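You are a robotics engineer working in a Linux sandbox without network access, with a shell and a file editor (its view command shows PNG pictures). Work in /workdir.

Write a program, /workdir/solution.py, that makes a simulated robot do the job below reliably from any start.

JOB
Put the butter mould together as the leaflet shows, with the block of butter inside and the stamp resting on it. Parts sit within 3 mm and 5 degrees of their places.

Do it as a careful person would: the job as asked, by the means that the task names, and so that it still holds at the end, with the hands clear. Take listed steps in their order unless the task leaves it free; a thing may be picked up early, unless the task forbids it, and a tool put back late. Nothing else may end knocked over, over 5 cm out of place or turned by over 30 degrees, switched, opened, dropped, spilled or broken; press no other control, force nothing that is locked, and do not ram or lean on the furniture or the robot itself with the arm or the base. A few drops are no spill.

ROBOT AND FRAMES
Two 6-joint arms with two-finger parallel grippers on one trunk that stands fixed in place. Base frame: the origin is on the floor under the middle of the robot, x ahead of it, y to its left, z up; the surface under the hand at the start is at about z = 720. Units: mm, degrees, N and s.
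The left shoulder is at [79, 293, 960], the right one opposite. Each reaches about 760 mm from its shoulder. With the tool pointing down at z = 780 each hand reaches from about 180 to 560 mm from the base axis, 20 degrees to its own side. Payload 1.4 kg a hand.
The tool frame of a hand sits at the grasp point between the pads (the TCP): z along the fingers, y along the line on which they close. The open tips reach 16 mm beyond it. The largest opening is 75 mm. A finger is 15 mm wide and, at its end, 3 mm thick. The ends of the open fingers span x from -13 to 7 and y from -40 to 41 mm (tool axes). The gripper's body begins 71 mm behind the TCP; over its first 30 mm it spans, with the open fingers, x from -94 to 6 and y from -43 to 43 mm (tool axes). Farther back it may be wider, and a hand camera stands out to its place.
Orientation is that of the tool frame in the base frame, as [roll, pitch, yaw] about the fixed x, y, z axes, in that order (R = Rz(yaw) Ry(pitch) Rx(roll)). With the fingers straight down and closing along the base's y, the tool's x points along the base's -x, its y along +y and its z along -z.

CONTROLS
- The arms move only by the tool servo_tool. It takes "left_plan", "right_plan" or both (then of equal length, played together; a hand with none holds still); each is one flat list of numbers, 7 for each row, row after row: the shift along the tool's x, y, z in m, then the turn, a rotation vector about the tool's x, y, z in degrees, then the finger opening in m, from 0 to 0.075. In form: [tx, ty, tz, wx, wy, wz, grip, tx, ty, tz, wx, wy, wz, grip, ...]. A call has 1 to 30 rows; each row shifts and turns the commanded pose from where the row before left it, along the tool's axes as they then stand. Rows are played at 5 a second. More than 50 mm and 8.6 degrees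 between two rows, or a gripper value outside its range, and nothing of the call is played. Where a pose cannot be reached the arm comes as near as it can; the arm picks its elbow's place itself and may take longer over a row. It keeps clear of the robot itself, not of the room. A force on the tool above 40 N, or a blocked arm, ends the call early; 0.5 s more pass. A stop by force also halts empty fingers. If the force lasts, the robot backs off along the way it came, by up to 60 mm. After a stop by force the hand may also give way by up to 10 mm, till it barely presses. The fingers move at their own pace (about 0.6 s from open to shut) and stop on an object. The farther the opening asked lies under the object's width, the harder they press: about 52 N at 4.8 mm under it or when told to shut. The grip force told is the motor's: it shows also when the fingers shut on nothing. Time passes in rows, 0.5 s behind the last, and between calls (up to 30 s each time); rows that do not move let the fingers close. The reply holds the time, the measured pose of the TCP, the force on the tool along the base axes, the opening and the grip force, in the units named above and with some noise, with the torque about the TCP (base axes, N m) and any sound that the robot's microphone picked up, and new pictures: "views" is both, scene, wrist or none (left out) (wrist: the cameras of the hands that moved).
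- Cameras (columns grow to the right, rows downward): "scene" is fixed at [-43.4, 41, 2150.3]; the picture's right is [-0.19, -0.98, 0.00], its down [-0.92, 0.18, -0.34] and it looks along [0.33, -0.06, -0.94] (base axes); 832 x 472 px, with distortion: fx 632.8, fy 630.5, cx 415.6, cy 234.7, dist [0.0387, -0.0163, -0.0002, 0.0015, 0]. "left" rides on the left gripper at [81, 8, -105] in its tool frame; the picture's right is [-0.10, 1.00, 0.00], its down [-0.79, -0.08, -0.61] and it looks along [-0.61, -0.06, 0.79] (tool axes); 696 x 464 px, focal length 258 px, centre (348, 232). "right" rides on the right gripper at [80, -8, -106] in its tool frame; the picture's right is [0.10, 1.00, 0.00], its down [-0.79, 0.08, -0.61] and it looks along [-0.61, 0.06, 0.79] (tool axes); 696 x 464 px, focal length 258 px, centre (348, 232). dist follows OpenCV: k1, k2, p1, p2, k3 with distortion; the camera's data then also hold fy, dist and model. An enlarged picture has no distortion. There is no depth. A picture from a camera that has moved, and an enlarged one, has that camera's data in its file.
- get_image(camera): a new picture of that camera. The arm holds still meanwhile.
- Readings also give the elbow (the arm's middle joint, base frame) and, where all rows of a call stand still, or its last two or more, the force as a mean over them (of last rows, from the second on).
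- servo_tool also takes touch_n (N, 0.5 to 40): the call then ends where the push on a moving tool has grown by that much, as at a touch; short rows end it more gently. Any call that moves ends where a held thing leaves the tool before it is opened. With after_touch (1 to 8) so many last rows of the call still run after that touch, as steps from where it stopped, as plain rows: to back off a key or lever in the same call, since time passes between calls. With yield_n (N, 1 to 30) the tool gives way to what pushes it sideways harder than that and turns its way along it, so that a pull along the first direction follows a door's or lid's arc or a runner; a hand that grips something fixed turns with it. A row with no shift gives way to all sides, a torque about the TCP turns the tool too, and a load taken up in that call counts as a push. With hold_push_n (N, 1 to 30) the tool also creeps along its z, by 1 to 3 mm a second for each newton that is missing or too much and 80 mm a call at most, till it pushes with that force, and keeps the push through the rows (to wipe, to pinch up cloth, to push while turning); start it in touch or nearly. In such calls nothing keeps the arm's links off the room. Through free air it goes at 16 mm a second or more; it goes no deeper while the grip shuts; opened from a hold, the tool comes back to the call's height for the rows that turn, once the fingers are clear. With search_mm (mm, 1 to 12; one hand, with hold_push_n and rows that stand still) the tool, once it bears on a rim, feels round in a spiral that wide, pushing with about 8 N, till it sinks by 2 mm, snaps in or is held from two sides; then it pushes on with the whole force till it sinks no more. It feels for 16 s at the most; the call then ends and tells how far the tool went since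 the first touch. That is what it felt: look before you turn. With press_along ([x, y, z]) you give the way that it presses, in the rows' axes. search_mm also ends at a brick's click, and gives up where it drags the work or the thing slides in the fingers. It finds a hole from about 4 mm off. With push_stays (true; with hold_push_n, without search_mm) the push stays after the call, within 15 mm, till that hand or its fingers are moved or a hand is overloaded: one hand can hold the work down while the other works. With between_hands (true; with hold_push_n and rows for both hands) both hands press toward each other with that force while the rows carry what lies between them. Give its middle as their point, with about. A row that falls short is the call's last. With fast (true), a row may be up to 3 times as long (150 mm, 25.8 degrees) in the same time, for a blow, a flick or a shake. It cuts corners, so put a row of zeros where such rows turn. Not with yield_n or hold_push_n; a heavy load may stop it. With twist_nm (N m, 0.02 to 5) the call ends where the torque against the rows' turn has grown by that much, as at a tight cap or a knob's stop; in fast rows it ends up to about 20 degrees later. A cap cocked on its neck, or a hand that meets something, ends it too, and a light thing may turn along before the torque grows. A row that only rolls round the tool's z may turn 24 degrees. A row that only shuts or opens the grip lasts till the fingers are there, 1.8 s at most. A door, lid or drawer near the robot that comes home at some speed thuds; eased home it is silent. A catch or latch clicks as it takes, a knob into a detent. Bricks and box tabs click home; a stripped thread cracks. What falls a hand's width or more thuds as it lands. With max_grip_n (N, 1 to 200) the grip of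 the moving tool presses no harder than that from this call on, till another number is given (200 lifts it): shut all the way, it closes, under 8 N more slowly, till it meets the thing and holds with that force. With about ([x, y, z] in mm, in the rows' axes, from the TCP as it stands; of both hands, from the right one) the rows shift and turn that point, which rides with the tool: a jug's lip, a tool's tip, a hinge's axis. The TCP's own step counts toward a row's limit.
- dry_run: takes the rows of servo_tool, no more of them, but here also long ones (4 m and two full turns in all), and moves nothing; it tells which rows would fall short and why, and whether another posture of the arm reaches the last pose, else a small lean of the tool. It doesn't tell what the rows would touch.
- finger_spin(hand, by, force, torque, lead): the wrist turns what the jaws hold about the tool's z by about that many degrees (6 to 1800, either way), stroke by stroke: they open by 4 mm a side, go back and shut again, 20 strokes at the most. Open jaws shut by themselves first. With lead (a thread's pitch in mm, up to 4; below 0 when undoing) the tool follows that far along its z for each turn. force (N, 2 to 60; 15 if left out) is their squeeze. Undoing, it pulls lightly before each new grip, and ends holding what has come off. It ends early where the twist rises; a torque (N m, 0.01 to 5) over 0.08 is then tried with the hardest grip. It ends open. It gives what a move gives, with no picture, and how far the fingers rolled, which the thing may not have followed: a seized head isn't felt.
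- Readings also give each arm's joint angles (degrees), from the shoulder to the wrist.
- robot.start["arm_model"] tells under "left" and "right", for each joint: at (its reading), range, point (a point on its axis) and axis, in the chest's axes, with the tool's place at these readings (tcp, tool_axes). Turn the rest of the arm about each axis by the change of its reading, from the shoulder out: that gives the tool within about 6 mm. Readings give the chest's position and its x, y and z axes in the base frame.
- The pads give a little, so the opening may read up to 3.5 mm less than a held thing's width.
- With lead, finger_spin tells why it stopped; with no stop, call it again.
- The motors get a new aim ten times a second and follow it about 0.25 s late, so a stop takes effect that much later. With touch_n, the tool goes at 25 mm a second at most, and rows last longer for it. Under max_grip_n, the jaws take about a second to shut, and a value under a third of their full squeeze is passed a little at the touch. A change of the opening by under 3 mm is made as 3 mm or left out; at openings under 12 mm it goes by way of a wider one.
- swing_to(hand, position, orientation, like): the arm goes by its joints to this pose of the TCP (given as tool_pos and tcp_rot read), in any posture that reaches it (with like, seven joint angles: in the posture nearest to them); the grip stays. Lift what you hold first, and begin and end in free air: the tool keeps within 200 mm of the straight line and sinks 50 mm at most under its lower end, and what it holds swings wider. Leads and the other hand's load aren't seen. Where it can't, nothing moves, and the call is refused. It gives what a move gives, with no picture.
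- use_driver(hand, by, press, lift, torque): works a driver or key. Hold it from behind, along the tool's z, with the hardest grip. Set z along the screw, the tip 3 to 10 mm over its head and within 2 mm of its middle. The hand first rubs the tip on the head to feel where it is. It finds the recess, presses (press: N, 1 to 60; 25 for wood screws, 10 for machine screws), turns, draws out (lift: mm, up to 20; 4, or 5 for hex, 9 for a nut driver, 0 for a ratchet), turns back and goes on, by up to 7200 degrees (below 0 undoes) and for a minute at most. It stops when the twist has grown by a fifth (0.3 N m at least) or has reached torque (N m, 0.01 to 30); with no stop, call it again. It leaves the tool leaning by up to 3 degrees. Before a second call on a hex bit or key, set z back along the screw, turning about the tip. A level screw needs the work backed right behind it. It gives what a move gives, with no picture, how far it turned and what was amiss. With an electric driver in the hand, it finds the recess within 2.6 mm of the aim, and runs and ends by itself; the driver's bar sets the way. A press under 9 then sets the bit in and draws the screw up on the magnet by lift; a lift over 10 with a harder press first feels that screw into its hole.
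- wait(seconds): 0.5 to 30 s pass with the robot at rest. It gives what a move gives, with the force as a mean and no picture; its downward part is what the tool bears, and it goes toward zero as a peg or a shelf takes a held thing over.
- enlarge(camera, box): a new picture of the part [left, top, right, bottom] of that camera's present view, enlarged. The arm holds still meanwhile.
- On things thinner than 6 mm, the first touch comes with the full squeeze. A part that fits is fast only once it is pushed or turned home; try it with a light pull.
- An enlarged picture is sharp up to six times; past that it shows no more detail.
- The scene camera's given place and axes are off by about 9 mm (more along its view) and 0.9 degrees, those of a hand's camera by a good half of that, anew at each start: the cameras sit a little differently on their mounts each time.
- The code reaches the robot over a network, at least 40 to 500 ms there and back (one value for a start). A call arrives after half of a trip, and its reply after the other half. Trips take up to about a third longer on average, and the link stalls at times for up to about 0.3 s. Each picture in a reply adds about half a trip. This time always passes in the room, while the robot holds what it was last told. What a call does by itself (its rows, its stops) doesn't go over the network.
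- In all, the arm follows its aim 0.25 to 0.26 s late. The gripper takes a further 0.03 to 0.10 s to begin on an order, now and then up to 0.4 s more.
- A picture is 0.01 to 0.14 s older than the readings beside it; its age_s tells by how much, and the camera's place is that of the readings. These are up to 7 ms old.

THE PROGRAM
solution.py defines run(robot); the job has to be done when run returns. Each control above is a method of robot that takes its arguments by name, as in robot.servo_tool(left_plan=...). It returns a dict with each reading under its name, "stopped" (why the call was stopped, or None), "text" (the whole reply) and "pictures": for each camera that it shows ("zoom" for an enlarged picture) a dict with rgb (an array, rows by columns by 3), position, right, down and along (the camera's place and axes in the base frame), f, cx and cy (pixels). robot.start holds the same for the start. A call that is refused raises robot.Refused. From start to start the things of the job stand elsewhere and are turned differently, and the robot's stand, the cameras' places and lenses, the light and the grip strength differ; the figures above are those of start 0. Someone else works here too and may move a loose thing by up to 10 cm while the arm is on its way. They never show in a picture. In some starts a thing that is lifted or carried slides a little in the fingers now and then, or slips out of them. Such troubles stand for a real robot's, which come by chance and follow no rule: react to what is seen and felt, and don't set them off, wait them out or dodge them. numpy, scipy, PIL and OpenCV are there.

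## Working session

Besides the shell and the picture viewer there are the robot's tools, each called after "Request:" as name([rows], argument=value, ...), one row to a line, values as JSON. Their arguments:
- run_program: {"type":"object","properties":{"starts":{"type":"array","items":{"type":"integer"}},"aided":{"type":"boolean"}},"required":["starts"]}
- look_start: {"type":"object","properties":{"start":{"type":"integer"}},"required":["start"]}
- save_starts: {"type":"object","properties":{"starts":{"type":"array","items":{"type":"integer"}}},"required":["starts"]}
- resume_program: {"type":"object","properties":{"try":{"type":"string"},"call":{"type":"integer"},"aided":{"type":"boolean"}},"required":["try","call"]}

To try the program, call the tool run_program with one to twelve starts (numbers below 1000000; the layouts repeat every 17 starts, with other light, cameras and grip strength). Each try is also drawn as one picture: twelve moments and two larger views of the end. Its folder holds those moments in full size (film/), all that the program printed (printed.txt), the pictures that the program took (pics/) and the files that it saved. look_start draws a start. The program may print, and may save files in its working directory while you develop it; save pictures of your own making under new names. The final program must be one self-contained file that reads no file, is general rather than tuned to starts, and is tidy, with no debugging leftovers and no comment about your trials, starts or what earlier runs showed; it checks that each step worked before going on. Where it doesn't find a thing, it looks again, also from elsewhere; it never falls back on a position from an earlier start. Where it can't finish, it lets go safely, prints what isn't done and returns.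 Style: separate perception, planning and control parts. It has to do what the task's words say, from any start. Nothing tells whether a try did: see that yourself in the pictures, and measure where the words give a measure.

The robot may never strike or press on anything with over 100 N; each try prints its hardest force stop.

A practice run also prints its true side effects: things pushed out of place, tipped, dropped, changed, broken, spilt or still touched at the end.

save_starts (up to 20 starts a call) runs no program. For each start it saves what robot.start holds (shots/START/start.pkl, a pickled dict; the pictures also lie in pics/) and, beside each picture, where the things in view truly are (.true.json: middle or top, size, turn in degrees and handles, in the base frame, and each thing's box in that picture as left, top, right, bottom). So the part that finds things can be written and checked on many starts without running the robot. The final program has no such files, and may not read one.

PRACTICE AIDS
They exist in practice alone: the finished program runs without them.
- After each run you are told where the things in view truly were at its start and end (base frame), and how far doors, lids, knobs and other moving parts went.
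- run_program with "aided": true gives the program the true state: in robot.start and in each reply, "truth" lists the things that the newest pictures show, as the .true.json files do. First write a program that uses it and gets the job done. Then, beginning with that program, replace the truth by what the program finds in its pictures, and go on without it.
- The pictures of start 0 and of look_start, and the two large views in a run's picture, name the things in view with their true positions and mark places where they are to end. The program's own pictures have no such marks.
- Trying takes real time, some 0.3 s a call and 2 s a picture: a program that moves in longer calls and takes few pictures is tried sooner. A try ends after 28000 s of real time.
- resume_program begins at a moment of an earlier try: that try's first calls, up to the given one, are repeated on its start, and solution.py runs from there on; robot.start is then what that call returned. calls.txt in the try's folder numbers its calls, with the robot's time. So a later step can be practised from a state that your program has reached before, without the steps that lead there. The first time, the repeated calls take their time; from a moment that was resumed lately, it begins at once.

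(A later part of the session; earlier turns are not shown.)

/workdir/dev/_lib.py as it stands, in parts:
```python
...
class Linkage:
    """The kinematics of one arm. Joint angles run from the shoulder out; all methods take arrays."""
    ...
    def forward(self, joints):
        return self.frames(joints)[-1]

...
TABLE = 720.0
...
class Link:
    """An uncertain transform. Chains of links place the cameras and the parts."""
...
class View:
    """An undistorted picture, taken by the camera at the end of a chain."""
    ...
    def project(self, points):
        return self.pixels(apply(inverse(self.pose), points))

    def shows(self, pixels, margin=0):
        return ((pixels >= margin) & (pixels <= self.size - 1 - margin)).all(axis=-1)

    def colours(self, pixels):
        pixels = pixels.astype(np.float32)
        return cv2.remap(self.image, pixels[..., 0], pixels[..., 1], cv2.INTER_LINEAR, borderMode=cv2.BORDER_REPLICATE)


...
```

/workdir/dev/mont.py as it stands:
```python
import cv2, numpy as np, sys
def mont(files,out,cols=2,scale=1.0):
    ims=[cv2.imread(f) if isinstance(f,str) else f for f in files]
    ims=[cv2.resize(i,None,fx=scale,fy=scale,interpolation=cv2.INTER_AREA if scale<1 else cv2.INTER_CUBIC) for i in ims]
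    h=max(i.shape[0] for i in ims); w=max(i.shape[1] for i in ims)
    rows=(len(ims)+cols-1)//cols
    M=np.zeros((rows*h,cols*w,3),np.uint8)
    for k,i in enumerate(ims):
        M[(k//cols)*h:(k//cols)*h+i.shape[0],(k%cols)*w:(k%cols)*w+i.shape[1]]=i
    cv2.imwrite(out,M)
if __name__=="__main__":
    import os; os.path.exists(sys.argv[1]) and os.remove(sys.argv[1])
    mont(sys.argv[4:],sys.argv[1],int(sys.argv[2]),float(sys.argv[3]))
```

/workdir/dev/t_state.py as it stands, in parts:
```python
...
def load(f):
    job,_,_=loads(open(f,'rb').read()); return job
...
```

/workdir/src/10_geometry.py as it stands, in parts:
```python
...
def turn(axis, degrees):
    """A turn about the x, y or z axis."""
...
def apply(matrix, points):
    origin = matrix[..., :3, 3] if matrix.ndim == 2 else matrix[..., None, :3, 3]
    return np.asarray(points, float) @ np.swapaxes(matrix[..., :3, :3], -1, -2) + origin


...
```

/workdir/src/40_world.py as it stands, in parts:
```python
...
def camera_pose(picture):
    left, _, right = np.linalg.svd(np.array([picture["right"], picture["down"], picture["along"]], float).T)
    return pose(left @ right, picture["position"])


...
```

```bash
cd /workdir && python3 dev/mont.py /tmp/m.png 4 0.6 $(for s in 0 1 2 3 4 5 6 7 8 9 10 11 12 13 14 15; do ls shots/$s/pics/*scene.png | head -1; done); cat src/20_shape.py src/35_detect.py
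```

```text
# ----------------------------------------------------------------------------
# Models of the robot and of the parts
# ----------------------------------------------------------------------------

class Shape:
    """A solid made of boxes, with points sampled along its edges. Its bulk takes up room but gives no edges."""

    def __init__(self, boxes, bulk=(), radius=0.0, spacing=4.0):
        self.boxes, self.bulk = np.array(boxes), np.array(bulk)
        self.solid = np.array(list(boxes) + list(bulk))
        self.radius, self.spacing = radius, spacing
        self.corners = box_corners(self.solid).reshape(-1, 3)
        self.middle = (self.corners.min(axis=0) + self.corners.max(axis=0)) / 2
        self.balls = fill_with_balls(self.solid)
        samples = [sample for axis in range(3) for sample in self._edges_along(axis, spacing)]
        self.points, self.along, self.face_a, self.face_b, self.convex, self.edge = (
            np.array(column) for column in zip(*samples))
        self.edge = np.unique(self.edge, axis=0, return_inverse=True)[1].ravel()

    def squeezed(self, axis, width):
        """The same shape, pressed together along one axis."""
        boxes, sides = self.boxes.copy(), self.boxes[..., axis]
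        boxes[..., axis] = sides.mean() + (sides - sides.mean()) * min(width / np.ptp(sides), 1)
        return Shape(boxes, self.bulk, self.radius, self.spacing)

    def turned(self, axis, degrees):
        """A turn about its middle."""
        return shift(*self.middle) @ turn(axis, degrees) @ shift(*-self.middle)

    def surface(self, count, rng):
        """Points spread evenly over its outside, and the normals there."""
        sizes = self.solid[:, 1] - self.solid[:, 0]
        areas = (sizes.prod(axis=1, keepdims=True) / sizes).ravel()
        owner, axis = np.divmod(rng.choice(len(areas), 4 * count, p=areas / areas.sum()), 3)
        normals = np.eye(3)[axis] * rng.choice((-1, 1), (len(axis), 1))
        low, high = self.solid[owner].swapaxes(0, 1)
        points = np.clip(rng.uniform(low, high) + sizes.max() * normals, low, high)
        first_owner = np.argmax([box_distance(one[None], points) < 1e-6 for one in self.solid], axis=0)
        keep = np.flatnonzero((first_owner == owner) & (box_distance(self.solid, points + 0.01 * normals) > 0))[:count]
        return points[keep], normals[keep]

    def _edges_along(self, axis, spacing):
        """Where one, or three, of the four quadrants round a grid line are solid, it is an edge."""
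        along, across, upward = np.roll(np.eye(3), -axis, axis=0)
        cuts = [np.unique(self.boxes @ direction) for direction in (along, across, upward)]
        signs = np.array([(1, 1), (1, -1), (-1, 1), (-1, -1)])
        for b, c in itertools.product(cuts[1], cuts[2]):
            origin = b * across + c * upward
            probes = origin + 0.01 * signs @ np.array([across, upward])
            spans = [(low, high, tuple(box_distance(self.boxes, probes + along * (low + high) / 2) < 0))
                     for low, high in zip(cuts[0], cuts[0][1:])]
            for filled, run in itertools.groupby(spans, key=lambda span: span[2]):
                if sum(filled) not in (1, 3):
                    continue
                run, convex = list(run), sum(filled) == 1
                low, high = run[0][0] + self.radius + 1, run[-1][1] - self.radius - 1
                out = -signs[filled.index(True)] if convex else signs[filled.index(False)]
                count = max(2, round((high - low) / spacing))
                for t in low + (np.arange(count) + 0.5) / count * (high - low):
                    yield origin + t * along, along, out[0] * across, out[1] * upward, convex, (axis, b, c, low)

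    def edges_from(self, eye):
        """The edge samples that face `eye`: their indices, their places, and which are outline."""
        rays = eye - self.points
        front_a, front_b = (rays * self.face_a).sum(1) > 0, (rays * self.face_b).sum(1) > 0
        facing = np.where(self.convex, front_a | front_b, front_a & front_b)
        outline, points = front_a != front_b, self.points
        if self.radius:
            bisector = self.face_a + self.face_b
            sideways = np.cross(rays, self.along)
            sideways *= np.sign((sideways * bisector).sum(1, keepdims=True))
            normal = np.where(outline[:, None], sideways, bisector)
            normal /= np.linalg.norm(normal, axis=1, keepdims=True) + 1e-9
            points = points + self.radius * (normal - bisector)
        index = np.flatnonzero(facing)
        return index, points[index], outline[index]


class ColourMaps:
    """How well each pixel of a view fits each material, from 0 to 1."""

    TO_FEATURES = np.array([[0.2, 0.25, 0.05], [1, -1, 0], [0, 0.8, -0.8]], np.float32).T
    ANY_COLOUR = 4e-4

    def __init__(self, view, solids):
        self.view = view
        gain = np.float32(TABLE_COLOUR / self._table_colour(solids))
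        features = (view.image * gain) @ self.TO_FEATURES
        self.fits = np.array([self._likelihood(features, material, 255 * gain) for material in MATERIALS])
        rivals = [self.fits[1:].max(axis=0)] + [self.fits[0]] * (len(MATERIALS) - 1)
        maps = [fit / (fit + rival + self.ANY_COLOUR) for fit, rival in zip(self.fits, rivals)]
        self.plain = self.maps = np.pad(maps, ((0, 0), (1, 1), (1, 1)), constant_values=0.3)

    def _table_colour(self, solids):
        points = np.array(list(itertools.product(range(300, 650, 8), range(-450, 350, 8), [TABLE + 1])))
        pixels = self.view.project(points)
        bare = self.view.shows(pixels) & ~hidden(points, self.view.pose[:3, 3], solids)
        return np.median(self.view.colours(pixels[bare][None])[0], axis=0) if bare.sum() > 50 else np.array(TABLE_COLOUR)

    def _likelihood(self, features, material, brightest):
        shades, nearest = np.minimum(np.float32(material.shades), brightest) @ self.TO_FEATURES, np.float32(np.inf)
        for light, dark in zip(shades, shades[1:]):
            offset, step = features - light, dark - light
            offset -= np.clip(offset @ step / (step @ step + 1), 0, 1)[..., None] * step
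            nearest = np.minimum(nearest, np.einsum("...i,...i", offset, offset))
        return (1 + nearest / (8 * material.scatter ** 2)) ** -5 / material.scatter ** 2

    def discount(self, solids):
        """Lets the pixels that known solids cover count for less."""
        covered = np.zeros(self.plain.shape[1:], np.uint8)
        for frame, boxes in solids:
            for corners in apply(inverse(self.view.pose) @ frame, box_corners(boxes)):
                if corners[:, 2].min() > 20:
                    cv2.fillConvexPoly(covered, cv2.convexHull(np.int32(self.view.pixels(corners) + 1.5)), 1)
        self.maps = self.plain * np.float32(1 - 0.5 * covered)
        self.maps[0, covered > 0] = 0.6

    def cells(self, places, points):
        pixels = self.view.pixels(apply(inverse(self.view.pose) @ places, points))
        return tuple(np.moveaxis(np.clip(pixels + 1.5, 0, self.view.size + 1).astype(np.int32), -1, 0)[::-1])


class Template:
    """Groups of points of one material each: in some things that stand together (kind, pose), and round them.

    Round them the table should show, and their own material should not.
    """

    def __init__(self, members, rng):
        def within(boxes, count):
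            picks = np.array(boxes)[rng.integers(len(boxes), size=count)]
            return rng.uniform(picks[:, 0], picks[:, 1])

        groups, eyes = [], apply(turn("z", np.arange(0, 360, 45)), [(600, 0, 1000)])[:, 0]
        for kind, place in members:
            shape, others = kind.shape, [(frame, one.shape.solid) for one, frame in members if frame is not place]
            inset = (shape.points - 4 * (shape.face_a + shape.face_b))[shape.convex]
            points = rng.permutation(apply(place, np.vstack([rng.choice(inset, 135), within(shape.boxes, 75)])))
            points = points[np.mean([hidden(points, eye, others) for eye in eyes], axis=0) < 0.3]
            if len(points) > 50:
                groups.append((kind.material, points[:70]))
            if kind.marks:
                groups.append((kind.marks[0], apply(place, within(kind.marks[1], 30))))
        corners = np.vstack([apply(place, kind.shape.corners) for kind, place in members])
        ground = within([(corners.min(axis=0) - 18, corners.max(axis=0) + 18)], 3000) * (1, 1, 0)
        gaps = np.min([box_distance(kind.shape.boxes, apply(inverse(place), ground)) for kind, place in members], axis=0)
        ring = ground[(gaps > 7) & (gaps < 16)]
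        groups += [(TABLE_TOP, ring[:40]), (groups[0][0], ring[40:80])]
        self.points = np.vstack([points for _, points in groups])
        self.materials = np.array([MATERIALS.index(material) for material, points in groups for _ in points])
        self.groups = np.repeat(np.eye(len(groups)), [len(points) for _, points in groups], axis=0)
        self.weights = np.r_[np.full(len(groups) - 2, 0.65 / (len(groups) - 2)), 0.12, 0.23]
        self.inside, self.unwanted = ~self.groups[:, -2:].any(axis=1), self.groups[:, -1]

    def _score(self, values, picks):
        """The groups' mean fits, multiplied so that each of them has to be there."""
        groups, values = self.groups[picks], np.abs(self.unwanted[picks] - values)
        return np.exp(np.log((values @ groups + 0.6) / (groups.sum(axis=0) + 1)) @ self.weights)

    def likely_places(self, colours, rng):
        """Where on the table the things may be: pairs of a score and a pose."""
        def scores(guesses, picks=slice(None)):
            places = shift(guesses[..., 0], guesses[..., 1], TABLE) @ turn("z", guesses[..., 2])
            return self._score(colours.maps[(self.materials[picks], *colours.cells(places, self.points[picks]))], picks)

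        grid = np.stack(np.meshgrid(np.arange(100, 1000, 12.0), np.arange(-800, 700, 12.0), 0), axis=-1).reshape(-1, 3)
        grid[:, 2] = rng.uniform(0, 360, len(grid))
        grid = grid[np.argsort(-scores(grid, self.inside))[:1200], None] + np.outer(np.arange(0, 360, 15), (0, 0, 1))
        grid, seeds = grid.reshape(-1, 3), np.zeros((0, 3))
        for guess in grid[np.argsort(-scores(grid, slice(None, None, 2)))[:3000]]:
            if len(seeds) < 24 and (np.abs((guess - seeds + 180) % 360 - 180) > (30, 30, 25)).any(axis=1).all():
                seeds = np.vstack([seeds, guess])
        for step in (10, 8, 6, 4, 3, 2):
            guesses = seeds[:, None] + step * np.vstack([np.zeros(3), rng.normal(size=(60, 3))])
            seeds = guesses[np.arange(len(seeds)), scores(guesses).argmax(axis=1)]
        return [(score, shift(x, y, TABLE) @ turn("z", yaw)) for score, (x, y, yaw) in zip(scores(seeds), seeds)]

    def match(self, colours, place, own, others):
        """The score at one place, from the points that no solid hides; None if most are out of sight."""
        view, points = colours.view, apply(place, self.points) + (0, 0, 1)
        seen = view.shows(view.project(points)) & ~hidden(points, view.pose[:3, 3], others)
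        if seen[self.inside].mean() < 0.5:
            return None
        for frame, boxes in own:
            seen &= (box_distance(boxes, apply(inverse(frame), points)) < 2) | ~hidden(points, view.pose[:3, 3], [(frame, boxes)])
        return self._score(colours.plain[(self.materials[seen], *colours.cells(place, self.points[seen]))], seen)


class Silhouette:
    """How much of its own colour a part would cover in a picture, where no known thing accounts for that colour."""

    FAR = 4000.0

    def __init__(self, colours, layers):
        """The layers are what is known to be in the picture: pairs of some solids and their material."""
        self.colours, view = colours, colours.view
        pixels = np.dstack(np.meshgrid(*(np.arange(0.5, size, 2) for size in view.size)))
        far = apply(view.pose, self.FAR * np.insert((pixels - view.centre) / view.focal, 2, 1, axis=2)).reshape(-1, 3)
        shares = np.reshape([free_sight(far, view.pose[:3, 3], solids) for solids, _ in layers], (-1, *pixels.shape[:2]))
        whole = np.ix_(np.arange(view.size[1]) // 2, np.arange(view.size[0]) // 2)
        expected = np.array([MATERIALS.index(material) for _, material in layers])[shares.argmin(axis=0)[whole]]
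        rival = np.take_along_axis(colours.fits, expected[None], 0) + colours.fits[0] + colours.ANY_COLOUR
        table = cv2.erode(np.uint8(colours.plain[0] > 0.7), np.ones((5, 5)))
        if table.any():
            cv2.fillConvexPoly(table, cv2.convexHull(cv2.findNonZero(table)), 1)
        self.votes = np.minimum(np.pad((colours.fits - rival) / (colours.fits + rival), ((0, 0), (1, 1), (1, 1))), table)
        self.depth = np.pad(self.FAR * shares.min(axis=0)[whole], 1)

    def evidence(self, places, points, materials):
        """From 1 where the picture shows a point's material to -1 where it doesn't; 0 where the point is hidden."""
        cells = self.colours.cells(places, points)
        depths = apply(inverse(self.colours.view.pose) @ places, points)[..., 2]
        return self.votes[(materials, *cells)] * (depths < self.depth[cells] + 4)

    def score(self, places, points, normals, materials):
        """The evidence of the surface that faces the camera, by its area in the picture."""
        eyes = (inverse(places) @ self.colours.view.pose)[..., :3, 3]
        areas = np.maximum(eyes / np.linalg.norm(eyes, axis=-1, keepdims=True) @ normals.T, 0)
        return 4 * (areas * self.evidence(places, points, materials)).mean(axis=-1)


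def tumbled_places(kind, silhouettes, origin, reach, rng):
    """The poses of all sorts in which a part may lie, the likeliest first; each with the picture that shows it best.

    It has probably not got farther from `origin` than `reach` mm.
    """
    points, normals = kind.shape.surface(240, rng)
    materials = np.full(len(points), MATERIALS.index(kind.material))
    if kind.marks:
        materials[box_distance(kind.shape.boxes, points) > 0.5] = MATERIALS.index(kind.marks[0])
    points = points - kind.shape.middle

    def oddness(spots):
        return 3e-4 * spots[..., 2] + 0.1 * (np.linalg.norm((spots - origin)[..., :2], axis=-1) / reach) ** 4

    def scores(places, count=None):
        surface = points[:count], normals[:count], materials[:count]
        return np.array([silhouette.score(places, *surface) for silhouette in silhouettes]) - oddness(places[..., :3, 3])

    spots = np.mgrid[150:900:8, -700:600:8, TABLE + 6:TABLE + 130:12].reshape(3, -1).T
    evidence = sum(one.evidence(np.eye(4), spots, MATERIALS.index(kind.material)) - oddness(spots) for one in silhouettes)
    spots = spots[np.argsort(-evidence)[(1500 * rng.random(16000) ** 2).astype(int)]]
    places = pose(Rotation.random(len(spots), rng).as_matrix(), spots) @ shift(*-rng.choice(points, len(spots)).T)
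    places = places[np.argsort(-scores(places, 80).sum(axis=0))[:160]]
    for step in (12, 10, 8, 7, 6, 5, 4, 3, 2, 1.5):
        twists = step * np.vstack([np.zeros(6), rng.normal(size=(50, 6)) * rng.random((50, 1))])
        guesses = places[:, None] @ [from_twist(twist * (1, 1, 1, 2.5, 1.5, 1.5)) for twist in twists]
        totals = scores(guesses).sum(axis=0)
        best = np.argsort(-totals.max(axis=1))[:int(0.85 * len(places))]
        places = guesses[best, totals.argmax(axis=1)[best]]
    return [(silhouettes[best].colours, place @ shift(*-kind.shape.middle))
            for best, place in zip(scores(places).argmax(axis=0), places)]


def distinct(candidates, shape):
    """Leaves out the pairs of a picture and a pose that are much like an earlier one."""
    kept = []
    for source, place in candidates:
        gaps = (np.linalg.norm(apply(place, shape.corners)[:, None] - apply(earlier, shape.corners), axis=2)
                for picture, earlier in kept if picture is source)
        if all(gap.min(axis=1).max() > 15 for gap in gaps):
            kept.append((source, place))
    return kept
```

View /tmp/m.png

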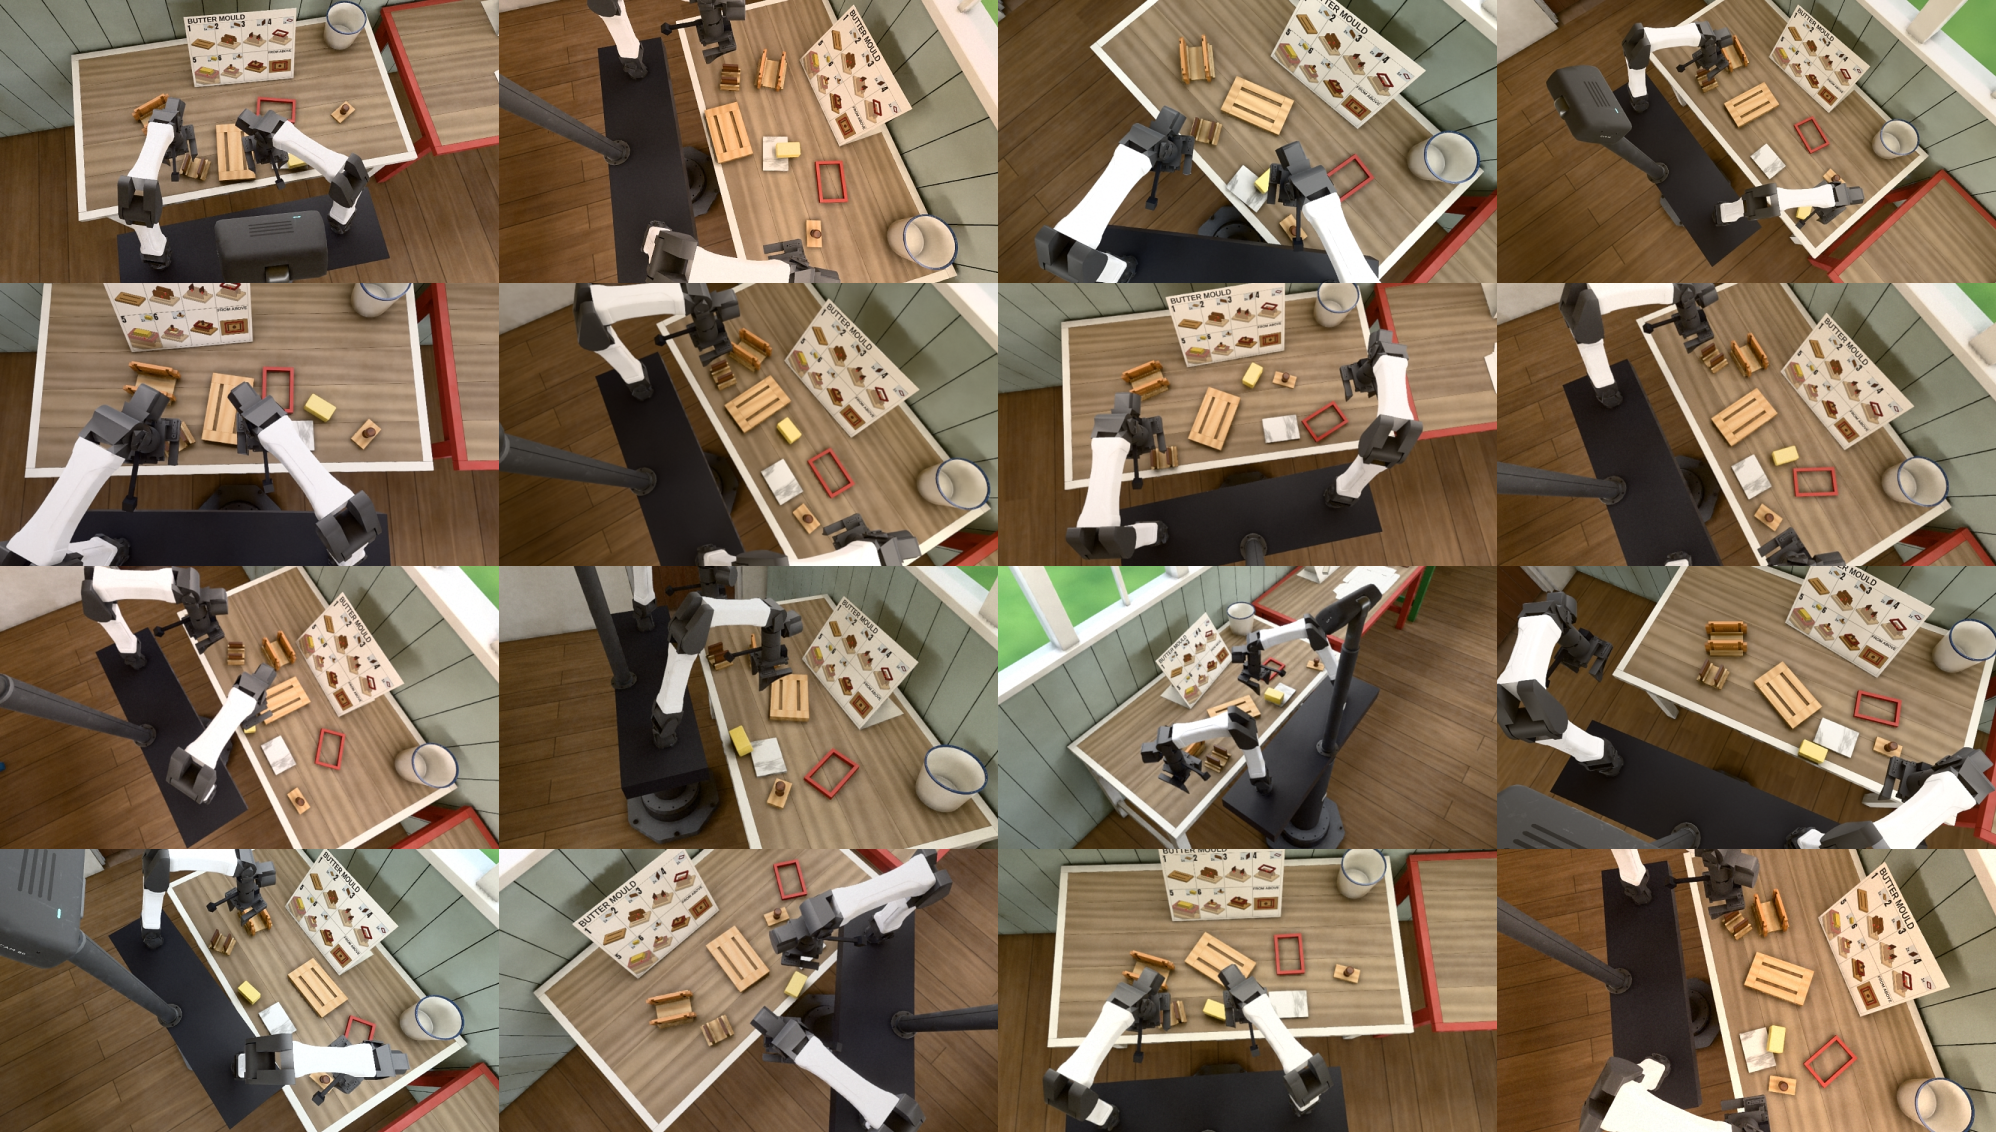

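```bash
cd /workdir && grep -n "class View" -A48 src/30_fit.py; sed -n 1,200p src/10_geometry.py | grep -n "^def " ; cat dev/t_state.py | head -30
```

```text
99:class View:
100-    """An undistorted picture, taken by the camera at the end of a chain."""
101-
102-    def __init__(self, camera, picture, chain):
103-        self.camera, self.chain, rgb = camera, chain, np.ascontiguousarray(picture["rgb"])
104-        self.focal = np.array([picture["f"], picture.get("fy", picture["f"])], float)
105-        self.centre = np.array([picture["cx"], picture["cy"]], float) - 0.5
106-        if np.any(picture.get("dist", 0)):
107-            matrix = np.vstack([np.c_[np.diag(self.focal), self.centre], (0, 0, 1)])
108-            rgb = cv2.undistort(rgb, matrix, np.array(picture["dist"], float))
109-        self.size = np.array(rgb.shape[1::-1])
110-        self.image = cv2.GaussianBlur(rgb.astype(np.float32), (0, 0), 0.7)
111-
112-    @property
113-    def pose(self):
114-        return chain_pose(self.chain)
115-
116-    def pixels(self, in_camera):
117-        return in_camera[..., :2] / np.maximum(in_camera[..., 2:], 1) * self.focal + self.centre
118-
119-    def project(self, points):
120-        return self.pixels(apply(inverse(self.pose), points))
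121-
122-    def shows(self, pixels, margin=0):
123-        return ((pixels >= margin) & (pixels <= self.size - 1 - margin)).all(axis=-1)
124-
125-    def colours(self, pixels):
126-        pixels = pixels.astype(np.float32)
127-        return cv2.remap(self.image, pixels[..., 0], pixels[..., 1], cv2.INTER_LINEAR, borderMode=cv2.BORDER_REPLICATE)
128-
129-
130-def free_sight(points, eye, solids):
131-    """What share of the way to each point lies in front of all solids. A solid is a pose and its boxes."""
132-    shares = np.ones(len(points))
133-    for frame, boxes in solids:
134-        local = inverse(frame)
135-        ends, start = apply(local, points), apply(local, eye)
136-        hull = np.array([[boxes[:, 0].min(axis=0), boxes[:, 1].max(axis=0)]])
137-        suspects = np.flatnonzero(first_hits(hull, start, ends) < shares)
138-        if len(suspects):
139-            shares[suspects] = np.minimum(shares[suspects], first_hits(boxes, start, ends[suspects]))
140-    return shares
141-
142-
143-def hidden(points, eye, solids):
144-    return free_sight(points, eye, solids) < 1
145-
146-
147-class EdgeSamples:
5:def pose(rotation=np.eye(3), position=(0, 0, 0)):
12:def shift(x=0.0, y=0.0, z=0.0):
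16:def turn(axis, degrees):
25:def inverse(matrix):
30:def apply(matrix, points):
35:def from_twist(twist):
40:def to_twist(matrix):
44:def adjoint(matrix):
53:def between(start, end, fraction):
57:def offset(place, home):
63:def bearing(vectors):
67:def heading(matrix):
71:def tilt(matrix):
75:def box(x, y, z):
80:def box_corners(boxes):
85:def box_distance(boxes, points):
92:def fill_with_balls(boxes):
103:def first_hits(boxes, eye, points):
"""python3 t_state.py state.pkl ... : plan from saved states"""
from offline import *
import _lib,os,tempfile
os.chdir(tempfile.mkdtemp()); exec(open('/workdir/dev/harness.py').read(),_lib.__dict__); from _lib import loads,show
class Refused(Exception): pass
sys.modules["__main__"].Refused=Refused
def load(f):
    job,_,_=loads(open(f,'rb').read()); return job
if __name__=='__main__':
  for f in sys.argv[1:]:
    job=load('/workdir/'+f); t=time.time(); w=job.world
    for p in w.loose_parts()[:2]: print(p.name,p.pose[:3,3],p.pose[2,:3].round(2))
    c=job.planner.next_carry(); print(f,show(c),'SHOVE' if c and c.held is None else '','%.0fs'%(time.time()-t))
```

```bash
cd /workdir && cat dev/offline.py | head -40; cat > dev/t_pail.py <<'E'
from offline import *
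import pickle
for s in range(17):
    st=pickle.load(open(f'/workdir/shots/{s}/start.pkl','rb')); pic=st['pictures']['scene']
    v=View('scene',pic,[Link(camera_pose(pic))]); im=v.image
    blue=(im[...,2]-im[...,0])/(im.sum(2)+60)*3
    ang=np.arange(0,360,6); best=[]
    def ring(r,z): return apply(turn('z',ang),[(r,0,z)])[:,0]
    def val(c,r):
        px=v.project(c[:,None]+ring(r,TABLE+140)); ok=v.shows(px); p=np.clip(px+.5,0,v.size-1).astype(int)
        return blue[p[...,1],p[...,0]]*ok
    g=np.mgrid[200:1200:5,-1100:-300:5,0:1].reshape(3,-1).T*1.0
    for r in (76,80,84,88,92):
        sc=np.clip(val(g,r)-np.maximum(val(g,r-14),val(g,r+14)),-.1,.1).mean(1)*10; i=sc.argmax()
        far=sc[np.linalg.norm(g-g[i],axis=1)>60].max()
        best.append((sc[i],r,g[i],far))
    sc,r,c,far=max(best,key=lambda b:b[0]); px=v.project(c+ring(r,TABLE+140))
    print(s,'%.2f'%sc,r,c[:2],'next %.2f'%far,np.median(v.colours(px[v.shows(px)][None])[0],axis=0).round(),[round(b[0],2) for b in best])
E
cd dev && python3 t_pail.py
```

```text
"""A fake robot that replays the survey pictures."""
import sys,pickle,glob,time; sys.path.insert(0,'/workdir'); sys.path.insert(0,'/workdir/dev')
import numpy as np, cv2
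src='\n\n'.join(open(f).read() for f in sorted(glob.glob('/workdir/src/*.py')))
open('/workdir/dev/_lib.py','w').write(src)
from _lib import *
from layouts import LAYOUTS
np.set_printoptions(precision=1,suppress=True,linewidth=200)
class Fake:
    def __init__(s,n):
        s.d=pickle.load(open(glob.glob(f'/workdir/runs/01[23]_start{n}/survey.pkl')[0],'rb')); s.start=s.d['start']; s.zooms=0
    def get_image(s,camera): return s.d[camera]
    def enlarge(s,camera,box):
        s.zooms+=1
        p=dict(s.d[camera]['pictures'][camera]); rgb=np.ascontiguousarray(p['rgb']); l,t,r,b=box; H,W=rgb.shape[:2]
        if np.any(p.get('dist',0)):
            K=np.array([[p['f'],0,p['cx']-.5],[0,p.get('fy',p['f']),p['cy']-.5],[0,0,1]]); rgb=cv2.undistort(rgb,K,np.array(p['dist'],float))
        k=min(W/(r-l),H/(b-t),1.5); im=cv2.resize(rgb[t:b,l:r],None,fx=k,fy=k,interpolation=cv2.INTER_CUBIC)
        p.update(rgb=im,fy=p.get('fy',p['f'])*k,f=p['f']*k,cx=(p['cx']-l)*k,cy=(p['cy']-t)*k,dist=0)
        return {'pictures':{'zoom':p}}
NAMES={'base':'butter mould base','side board':'grooved side board','end board':'dark end board','hoop':'mould hoop','butter':'block of cold butter','stamp':'butter stamp','slab':'butter slab','long rack':'long board rack','short rack':'short board rack'}
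def error(thing,truth):
    c=apply(thing.pose,thing.shape.corners.mean(0)); T=[t for t in truth if t['name']==NAMES.get(thing.name)]
    if not T: return None
    t=min(T,key=lambda t:np.linalg.norm(c[:2]-t['centre'][:2])); dy=90 if thing.kind is END_BOARD else 0
    return np.linalg.norm(c[:2]-t['centre'][:2]),(heading(thing.pose)-t['yaw']-dy+90)%180-90
def overlay(world,view,things,scale=1):
    im=np.clip(view.image,0,255).astype(np.uint8)[...,::-1].copy()
    if things:
        S=EdgeSamples(world.belief,view,things,world.occluders(view.camera))
        for u in S.pixel: cv2.circle(im,tuple(np.int32(u*16)),8,(255,255,0),-1,cv2.LINE_AA,4)
    return im
def parked(n):
    R=Fake(n); arms={s:Arm(R,s) for s in ('left','right')}; w=World(R,arms)
    cal=[w.calibrate(w.cameras[s]) for s in arms]
    for s,a in arms.items():
        mount=inverse(a.linkage.forward(a.joints))@camera_pose(R.start['pictures'][s])
        a.joints=a.linkage.inverse(camera_pose(R.d[s]['pictures'][s])@inverse(mount)); w.follow_arm(a,False)
    return R,arms,w,cal
0 0.97 76 [ 870. -540.] next 0.06 [119. 119. 124.] [np.float32(0.97), np.float32(0.95), np.float32(0.16), np.float32(0.06), np.float32(0.1)]
1 1.00 76 [ 870. -500.] next 0.08 [143. 134. 137.] [np.float32(1.0), np.float32(0.94), np.float32(0.11), np.float32(0.14), np.float32(0.1)]
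2 1.00 80 [ 495. -655.] next 0.08 [ 94. 106. 121.] [np.float32(0.95), np.float32(1.0), np.float32(0.52), np.float32(0.08), np.float32(0.07)]
3 1.00 76 [ 845. -490.] next 0.08 [110. 110. 109.] [np.float32(1.0), np.float32(0.9), np.float32(0.05), np.float32(0.06), np.float32(0.05)]
4 0.45 76 [ 890. -485.] next 0.04 [105.  99. 105.] [np.float32(0.45), np.float32(0.42), np.float32(0.38), np.float32(0.35), np.float32(0.31)]
5 1.00 80 [ 890. -455.] next 0.09 [71. 75. 88.] [np.float32(0.93), np.float32(1.0), np.float32(0.76), np.float32(0.07), np.float32(0.07)]
6 0.69 76 [ 820. -500.] next 0.07 [114. 112. 116.] [np.float32(0.69), np.float32(0.68), np.float32(0.28), np.float32(0.15), np.float32(0.13)]
7 1.00 76 [ 830. -440.] next 0.10 [86. 86. 92.] [np.float32(1.0), np.float32(0.74), np.float32(0.04), np.float32(0.09), np.float32(0.06)]
8 1.00 80 [ 840. -645.] next 0.06 [ 93.  93. 108.] [np.float32(1.0), np.float32(1.0), np.float32(0.48), np.float32(0.09), np.float32(0.05)]
9 1.00 76 [ 825. -645.] next 0.07 [68. 75. 89.] [np.float32(1.0), np.float32(0.91), np.float32(0.05), np.float32(0.09), np.float32(0.06)]
10 0.78 80 [ 785. -580.] next 0.06 [112. 116. 116.] [np.float32(0.73), np.float32(0.78), np.float32(0.25), np.float32(0.04), np.float32(0.04)]
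11 0.89 76 [ 920. -635.] next 0.07 [ 89.  94. 106.] [np.float32(0.89), np.float32(0.86), np.float32(0.47), np.float32(0.13), np.float32(0.12)]
12 0.99 80 [ 745. -570.] next 0.07 [108. 115. 128.] [np.float32(0.96), np.float32(0.99), np.float32(0.32), np.float32(0.08), np.float32(0.08)]
13 0.07 84 [ 200. -360.] next 0.02 [98. 96. 99.] [np.float32(0.04), np.float32(0.05), np.float32(0.07), np.float32(0.03), np.float32(0.02)]
14 0.80 80 [ 865. -600.] next 0.07 [110. 113. 115.] [np.float32(0.74), np.float32(0.8), np.float32(0.5), np.float32(0.13), np.float32(0.12)]
15 0.79 80 [ 905. -565.] next 0.10 [140. 135. 135.] [np.float32(0.42), np.float32(0.79), np.float32(0.61), np.float32(0.15), np.float32(0.09)]
16 1.00 76 [ 850. -585.] next 0.06 [ 84.  89. 104.] [np.float32(1.0), np.float32(0.75), np.float32(0.09), np.float32(0.09), np.float32(0.05)]
```

```bash
cd /workdir && cat > dev/t_moves.py <<'E'
"""python3 t_moves.py run from to : tool misses of the moves"""
from offline import *
M=pickle.load(open(f'/workdir/runs/{sys.argv[1]}/moves.pkl','rb'))
np.set_printoptions(precision=2)
for m in M:
    if 'call' in m and int(sys.argv[2])<=m['call']<=int(sys.argv[3]):
        L=Linkage(m['side']); a,b,c=L.forward(m['path'][-1]),L.forward(m['q']),L.forward(m['q0'])
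        print(m['call'],m['by'][-1][:8],'F' if m['free'] else 'c','step',(a-c)[:3,3].round(1),'miss',(b-a)[:3,3].round(1),'dq',m['q']-m['path'][-1],''.join('-0+'[int(d)+1] for d in m['dir']),'f',np.round(m['force']))
E
grep -n -E "PLAN butter|PLAN stamp|_centre" runs/048_start201/log.txt | tail -6 | cut -c1-60; cd dev; python3 t_moves.py 048_start201 415 475 | cut -c1-170
```

```text
286:[347 658s]  > _centre
294:[352 665s] === PLAN butter right cost 5.8 [  4.9  -0.   
328:[391 728s]  > _centre
377:[462 853s]  > _centre
398:[503 916s] === PLAN stamp right cost 0.4 [ -1.3  -4.7  5
424:[538 972s]  > _centre
416 _feel_al c step [ 1.5 -0.6 -3.9] miss [-1.  -0.4  4. ] dq [-0.1  -0.91  0.9  -0.1  -0.36 -0.3 ] --+--- f [ 6.  3. -2.]
419 _glide c step [-0.3 -0.1 42.3] miss [-3.6 -2.   0.2] dq [-0.06 -2.47  4.79 -2.   -0.08 -0.18] -+-+-- f [-4. -1. -3.]
422 _settle F step [  4.4   1.9 -13.1] miss [-2.4 -0.4  4.5] dq [-0.01 -1.42  1.77 -0.34 -0.26 -0.23] +-+-+- f [ 3.  1. -2.]
423 _settle F step [2.2 0.3 5.4] miss [-1.5 -0.6  8.2] dq [ 0.02 -2.07  2.22 -0.59  0.   -0.14] ++-+++ f [-3. -2. -3.]
424 _settle F step [  1.8   0.7 -18.1] miss [1.4 0.5 8.8] dq [-0.    0.15 -2.28  1.5   0.03 -0.07] +-+-++ f [ 5.  1. -2.]
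425 _settle F step [-1.6 -0.6  1.2] miss [-1.7 -0.3 -0.4] dq [ 0.09 -0.78  1.62 -0.59  0.11 -0.12] ++-+++ f [-4. -2. -2.]
426 _settle F step [ 1.9  0.4 -9.5] miss [ 0.6 -2.6  6.1] dq [-0.25 -0.3  -0.82  0.96  0.1  -0.12] --+-++ f [ 3.  0. -2.]
427 _settle F step [-0.8  2.5  3.8] miss [ 0.5 -0.4 -0.3] dq [-0.02 -0.27  0.59 -0.43  0.13 -0.07] ++-+++ f [-0. -0. -2.]
428 _settle F step [-0.3  0.5 -9.6] miss [-0.6  0.5  1.9] dq [ 0.02 -0.5   0.56 -0.16 -0.18 -0.15] +-+--+ f [ 4.  1. -2.]
431 _settle c step [ -2.5   0.8 -15.5] miss [2.9 0.1 7.5] dq [-0.1  -0.36 -0.98  0.45  0.06 -0.07] +-+--+ f [ 4.  1. -2.]
432 _settle F step [-4.6 -0.2  2.5] miss [ 1.6 -1.2  6.4] dq [-0.18 -0.57 -0.33  0.35  0.04 -0.2 ] +--+-+ f [ 0.  0. -2.]
433 _settle c step [ -1.6   1.2 -16.4] miss [ 1.6 -0.6  2.2] dq [-0.18 -0.19 -0.11 -0.07 -0.16 -0.14] +-+--+ f [ 6.  2. -2.]
436 _settle c step [1.6 2.4 0.1] miss [ 1.5 -1.6  2. ] dq [-0.21 -0.26  0.07 -0.09  0.03 -0.08] +-+-++ f [ 4.  2. -2.]
437 _settle F step [-2.5  2.3  8. ] miss [ 1.8 -2.  -3.9] dq [-0.24 -0.21  1.29 -1.2   0.12 -0.18] ++-+++ f [-2. -1. -2.]
438 _settle c step [-1.7  2.  -6.1] miss [ 1.9 -1.3  1.8] dq [-0.18  0.13 -0.67  0.3   0.1  -0.13] +-+-++ f [ 6.  1. -2.]
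439 _settle F step [-2.7  1.5  8.2] miss [ 0.5 -1.1  4.9] dq [-0.09 -0.05 -1.02  0.94  0.12 -0.19] +--+++ f [-0. -0. -3.]
440 _settle c step [ -0.5   1.1 -14.9] miss [ 1.7 -0.1  2.4] dq [-0.04  0.14 -0.82  0.37  0.12 -0.18] +-+-++ f [ 5.  2. -2.]
441 _settle F step [-2.  -0.4  7.6] miss [ 3.4  2.1 17.2] dq [-0.   -1.39 -1.1   0.58 -0.18 -0.16] +--+-+ f [-0. -0. -2.]
442 _settle c step [ -3.3  -2.  -27.2] miss [1.9 0.4 2.2] dq [-0.01 -0.35  0.2  -0.46  0.12 -0.05] +-+-++ f [ 4.  2. -2.]
443 _settle F step [-2.3 -0.9  7.8] miss [-0.1  0.2 -3.5] dq [ 0.03  0.76 -0.7   0.3   0.02 -0.02] ++-+-+ f [-4. -2. -3.]
444 _settle c step [ 0.1 -0.2 -6.5] miss [2.1 1.8 2. ] dq [ 0.03  0.34 -1.06  0.22 -0.16  0.02] +-+--+ f [ 5.  2. -2.]
447 _settle c step [ 0.3 -1.5 -2. ] miss [ 2.6 -0.1  4.2] dq [-0.18 -0.34 -0.24 -0.17 -0.16  0.11] --+--+ f [ 5.  1. -2.]
448 _settle F step [-4.1 -0.1  5.8] miss [ 0.2  0.8 -0.7] dq [ 0.06  0.04  0.1  -0.25 -0.05  0.08] +--+++ f [ 1. -0. -3.]
449 _settle c step [-0.1 -0.8 -9.3] miss [0.  1.1 0.9] dq [ 0.09 -0.49  0.76 -0.62 -0.04  0.05] +-+-++ f [ 5.  2. -2.]
450 _settle F step [ 0.5 -1.7  9.1] miss [ 1.  -1.3  0.6] dq [-0.16  0.14 -0.42  0.22  0.06  0.16] -+-+++ f [-4. -2. -3.]
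451 _settle c step [ -0.9   1.4 -10.6] miss [1.1 1.3 1.2] dq [ 0.12 -0.4   0.53 -0.64  0.1  -0.25] +-+-+- f [ 4.  2. -2.]
454 _feel_al c step [ 0.6 -1.3 -8.2] miss [ 1.2 -0.9  0.4] dq [-0.09 -0.49  0.86 -0.7   0.14 -0.26] -++-+- f [-0.  0. -2.]
457 _feel_al c step [ -1.   -0.7 -11.5] miss [1.5 0.9 0.9] dq [-0.02  0.18 -0.53  0.09 -0.15 -0.29] -++-++ f [ 1. -0. -1.]
460 _feel_al c step [ -1.5  -1.1 -10.8] miss [1.6 0.5 1.3] dq [ 0.02 -0.1  -0.09 -0.19  0.1  -0.29] -++-++ f [-1. -1. -1.]
463 _settle c step [-1.3 -1.1  0. ] miss [1.8 1.5 2. ] dq [ 0.08  0.29 -0.99  0.33  0.02 -0.15] -++-++ f [ 1.  0. -0.]
464 _settle F step [-2.9 -2.3  8. ] miss [-3.3 -1.1 -5.3] dq [ 0.09  0.32  0.55  0.1   0.15 -0.1 ] --++++ f [-0. -0. -4.]
465 _settle c step [ 3.2  1.1 -4.7] miss [2.8 2.6 9.1] dq [ 0.07 -0.86 -0.33 -0.02 -0.23 -0.1 ] --+--+ f [ 4.  1. -2.]
466 _settle F step [-4.  -3.8  0.9] miss [-0.5  0.6 -0.9] dq [ 0.08 -0.03  0.26 -0.21 -0.02 -0.03] ---+++ f [ 0.  1. -3.]
467 _settle c step [ 0.4 -0.6 -9.1] miss [-0.9 -0.3 -2. ] dq [ 0.03 -0.02  0.5  -0.31  0.05  0.08] -++-++ f [2. 1. 3.]
468 _settle F step [ 2.6  1.5 12. ] miss [ 0.1 -0.2  0.2] dq [-0.01  0.89 -1.79  1.3   0.05  0.05] -+-+++ f [-5. -1. -2.]
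469 _settle c step [ -0.2   0.2 -10.2] miss [2.8 1.  4.4] dq [-0.02 -0.15 -0.65  0.05  0.04  0.04] --+-++ f [ 5.  2. -2.]
470 _settle F step [-4.2 -1.2  5.6] miss [0.2 2.2 8.8] dq [ 0.23 -1.15  0.26  0.05  0.05 -0.04] +--+++ f [-1. -1. -2.]
471 _settle c step [ -0.3  -2.3 -18.8] miss [2.1 0.2 2.3] dq [-0.04 -0.64  0.75 -0.9   0.1  -0.04] -++-++ f [-0.  2. -0.]
474 _settle c step [-0.4  1.4  0.1] miss [-0.3  1.7 -0.8] dq [ 0.16 -0.23  0.65 -0.65 -0.06  0.07] +++--+ f [-1. -0. -1.]
475 _settle F step [ 0.5 -2.5 10.8] miss [-1.5 -0.3 -2.1] dq [ 0.   -0.06  0.59 -0.14 -0.17 -0.45] -+-+-- f [-4. -2. -1.]
```

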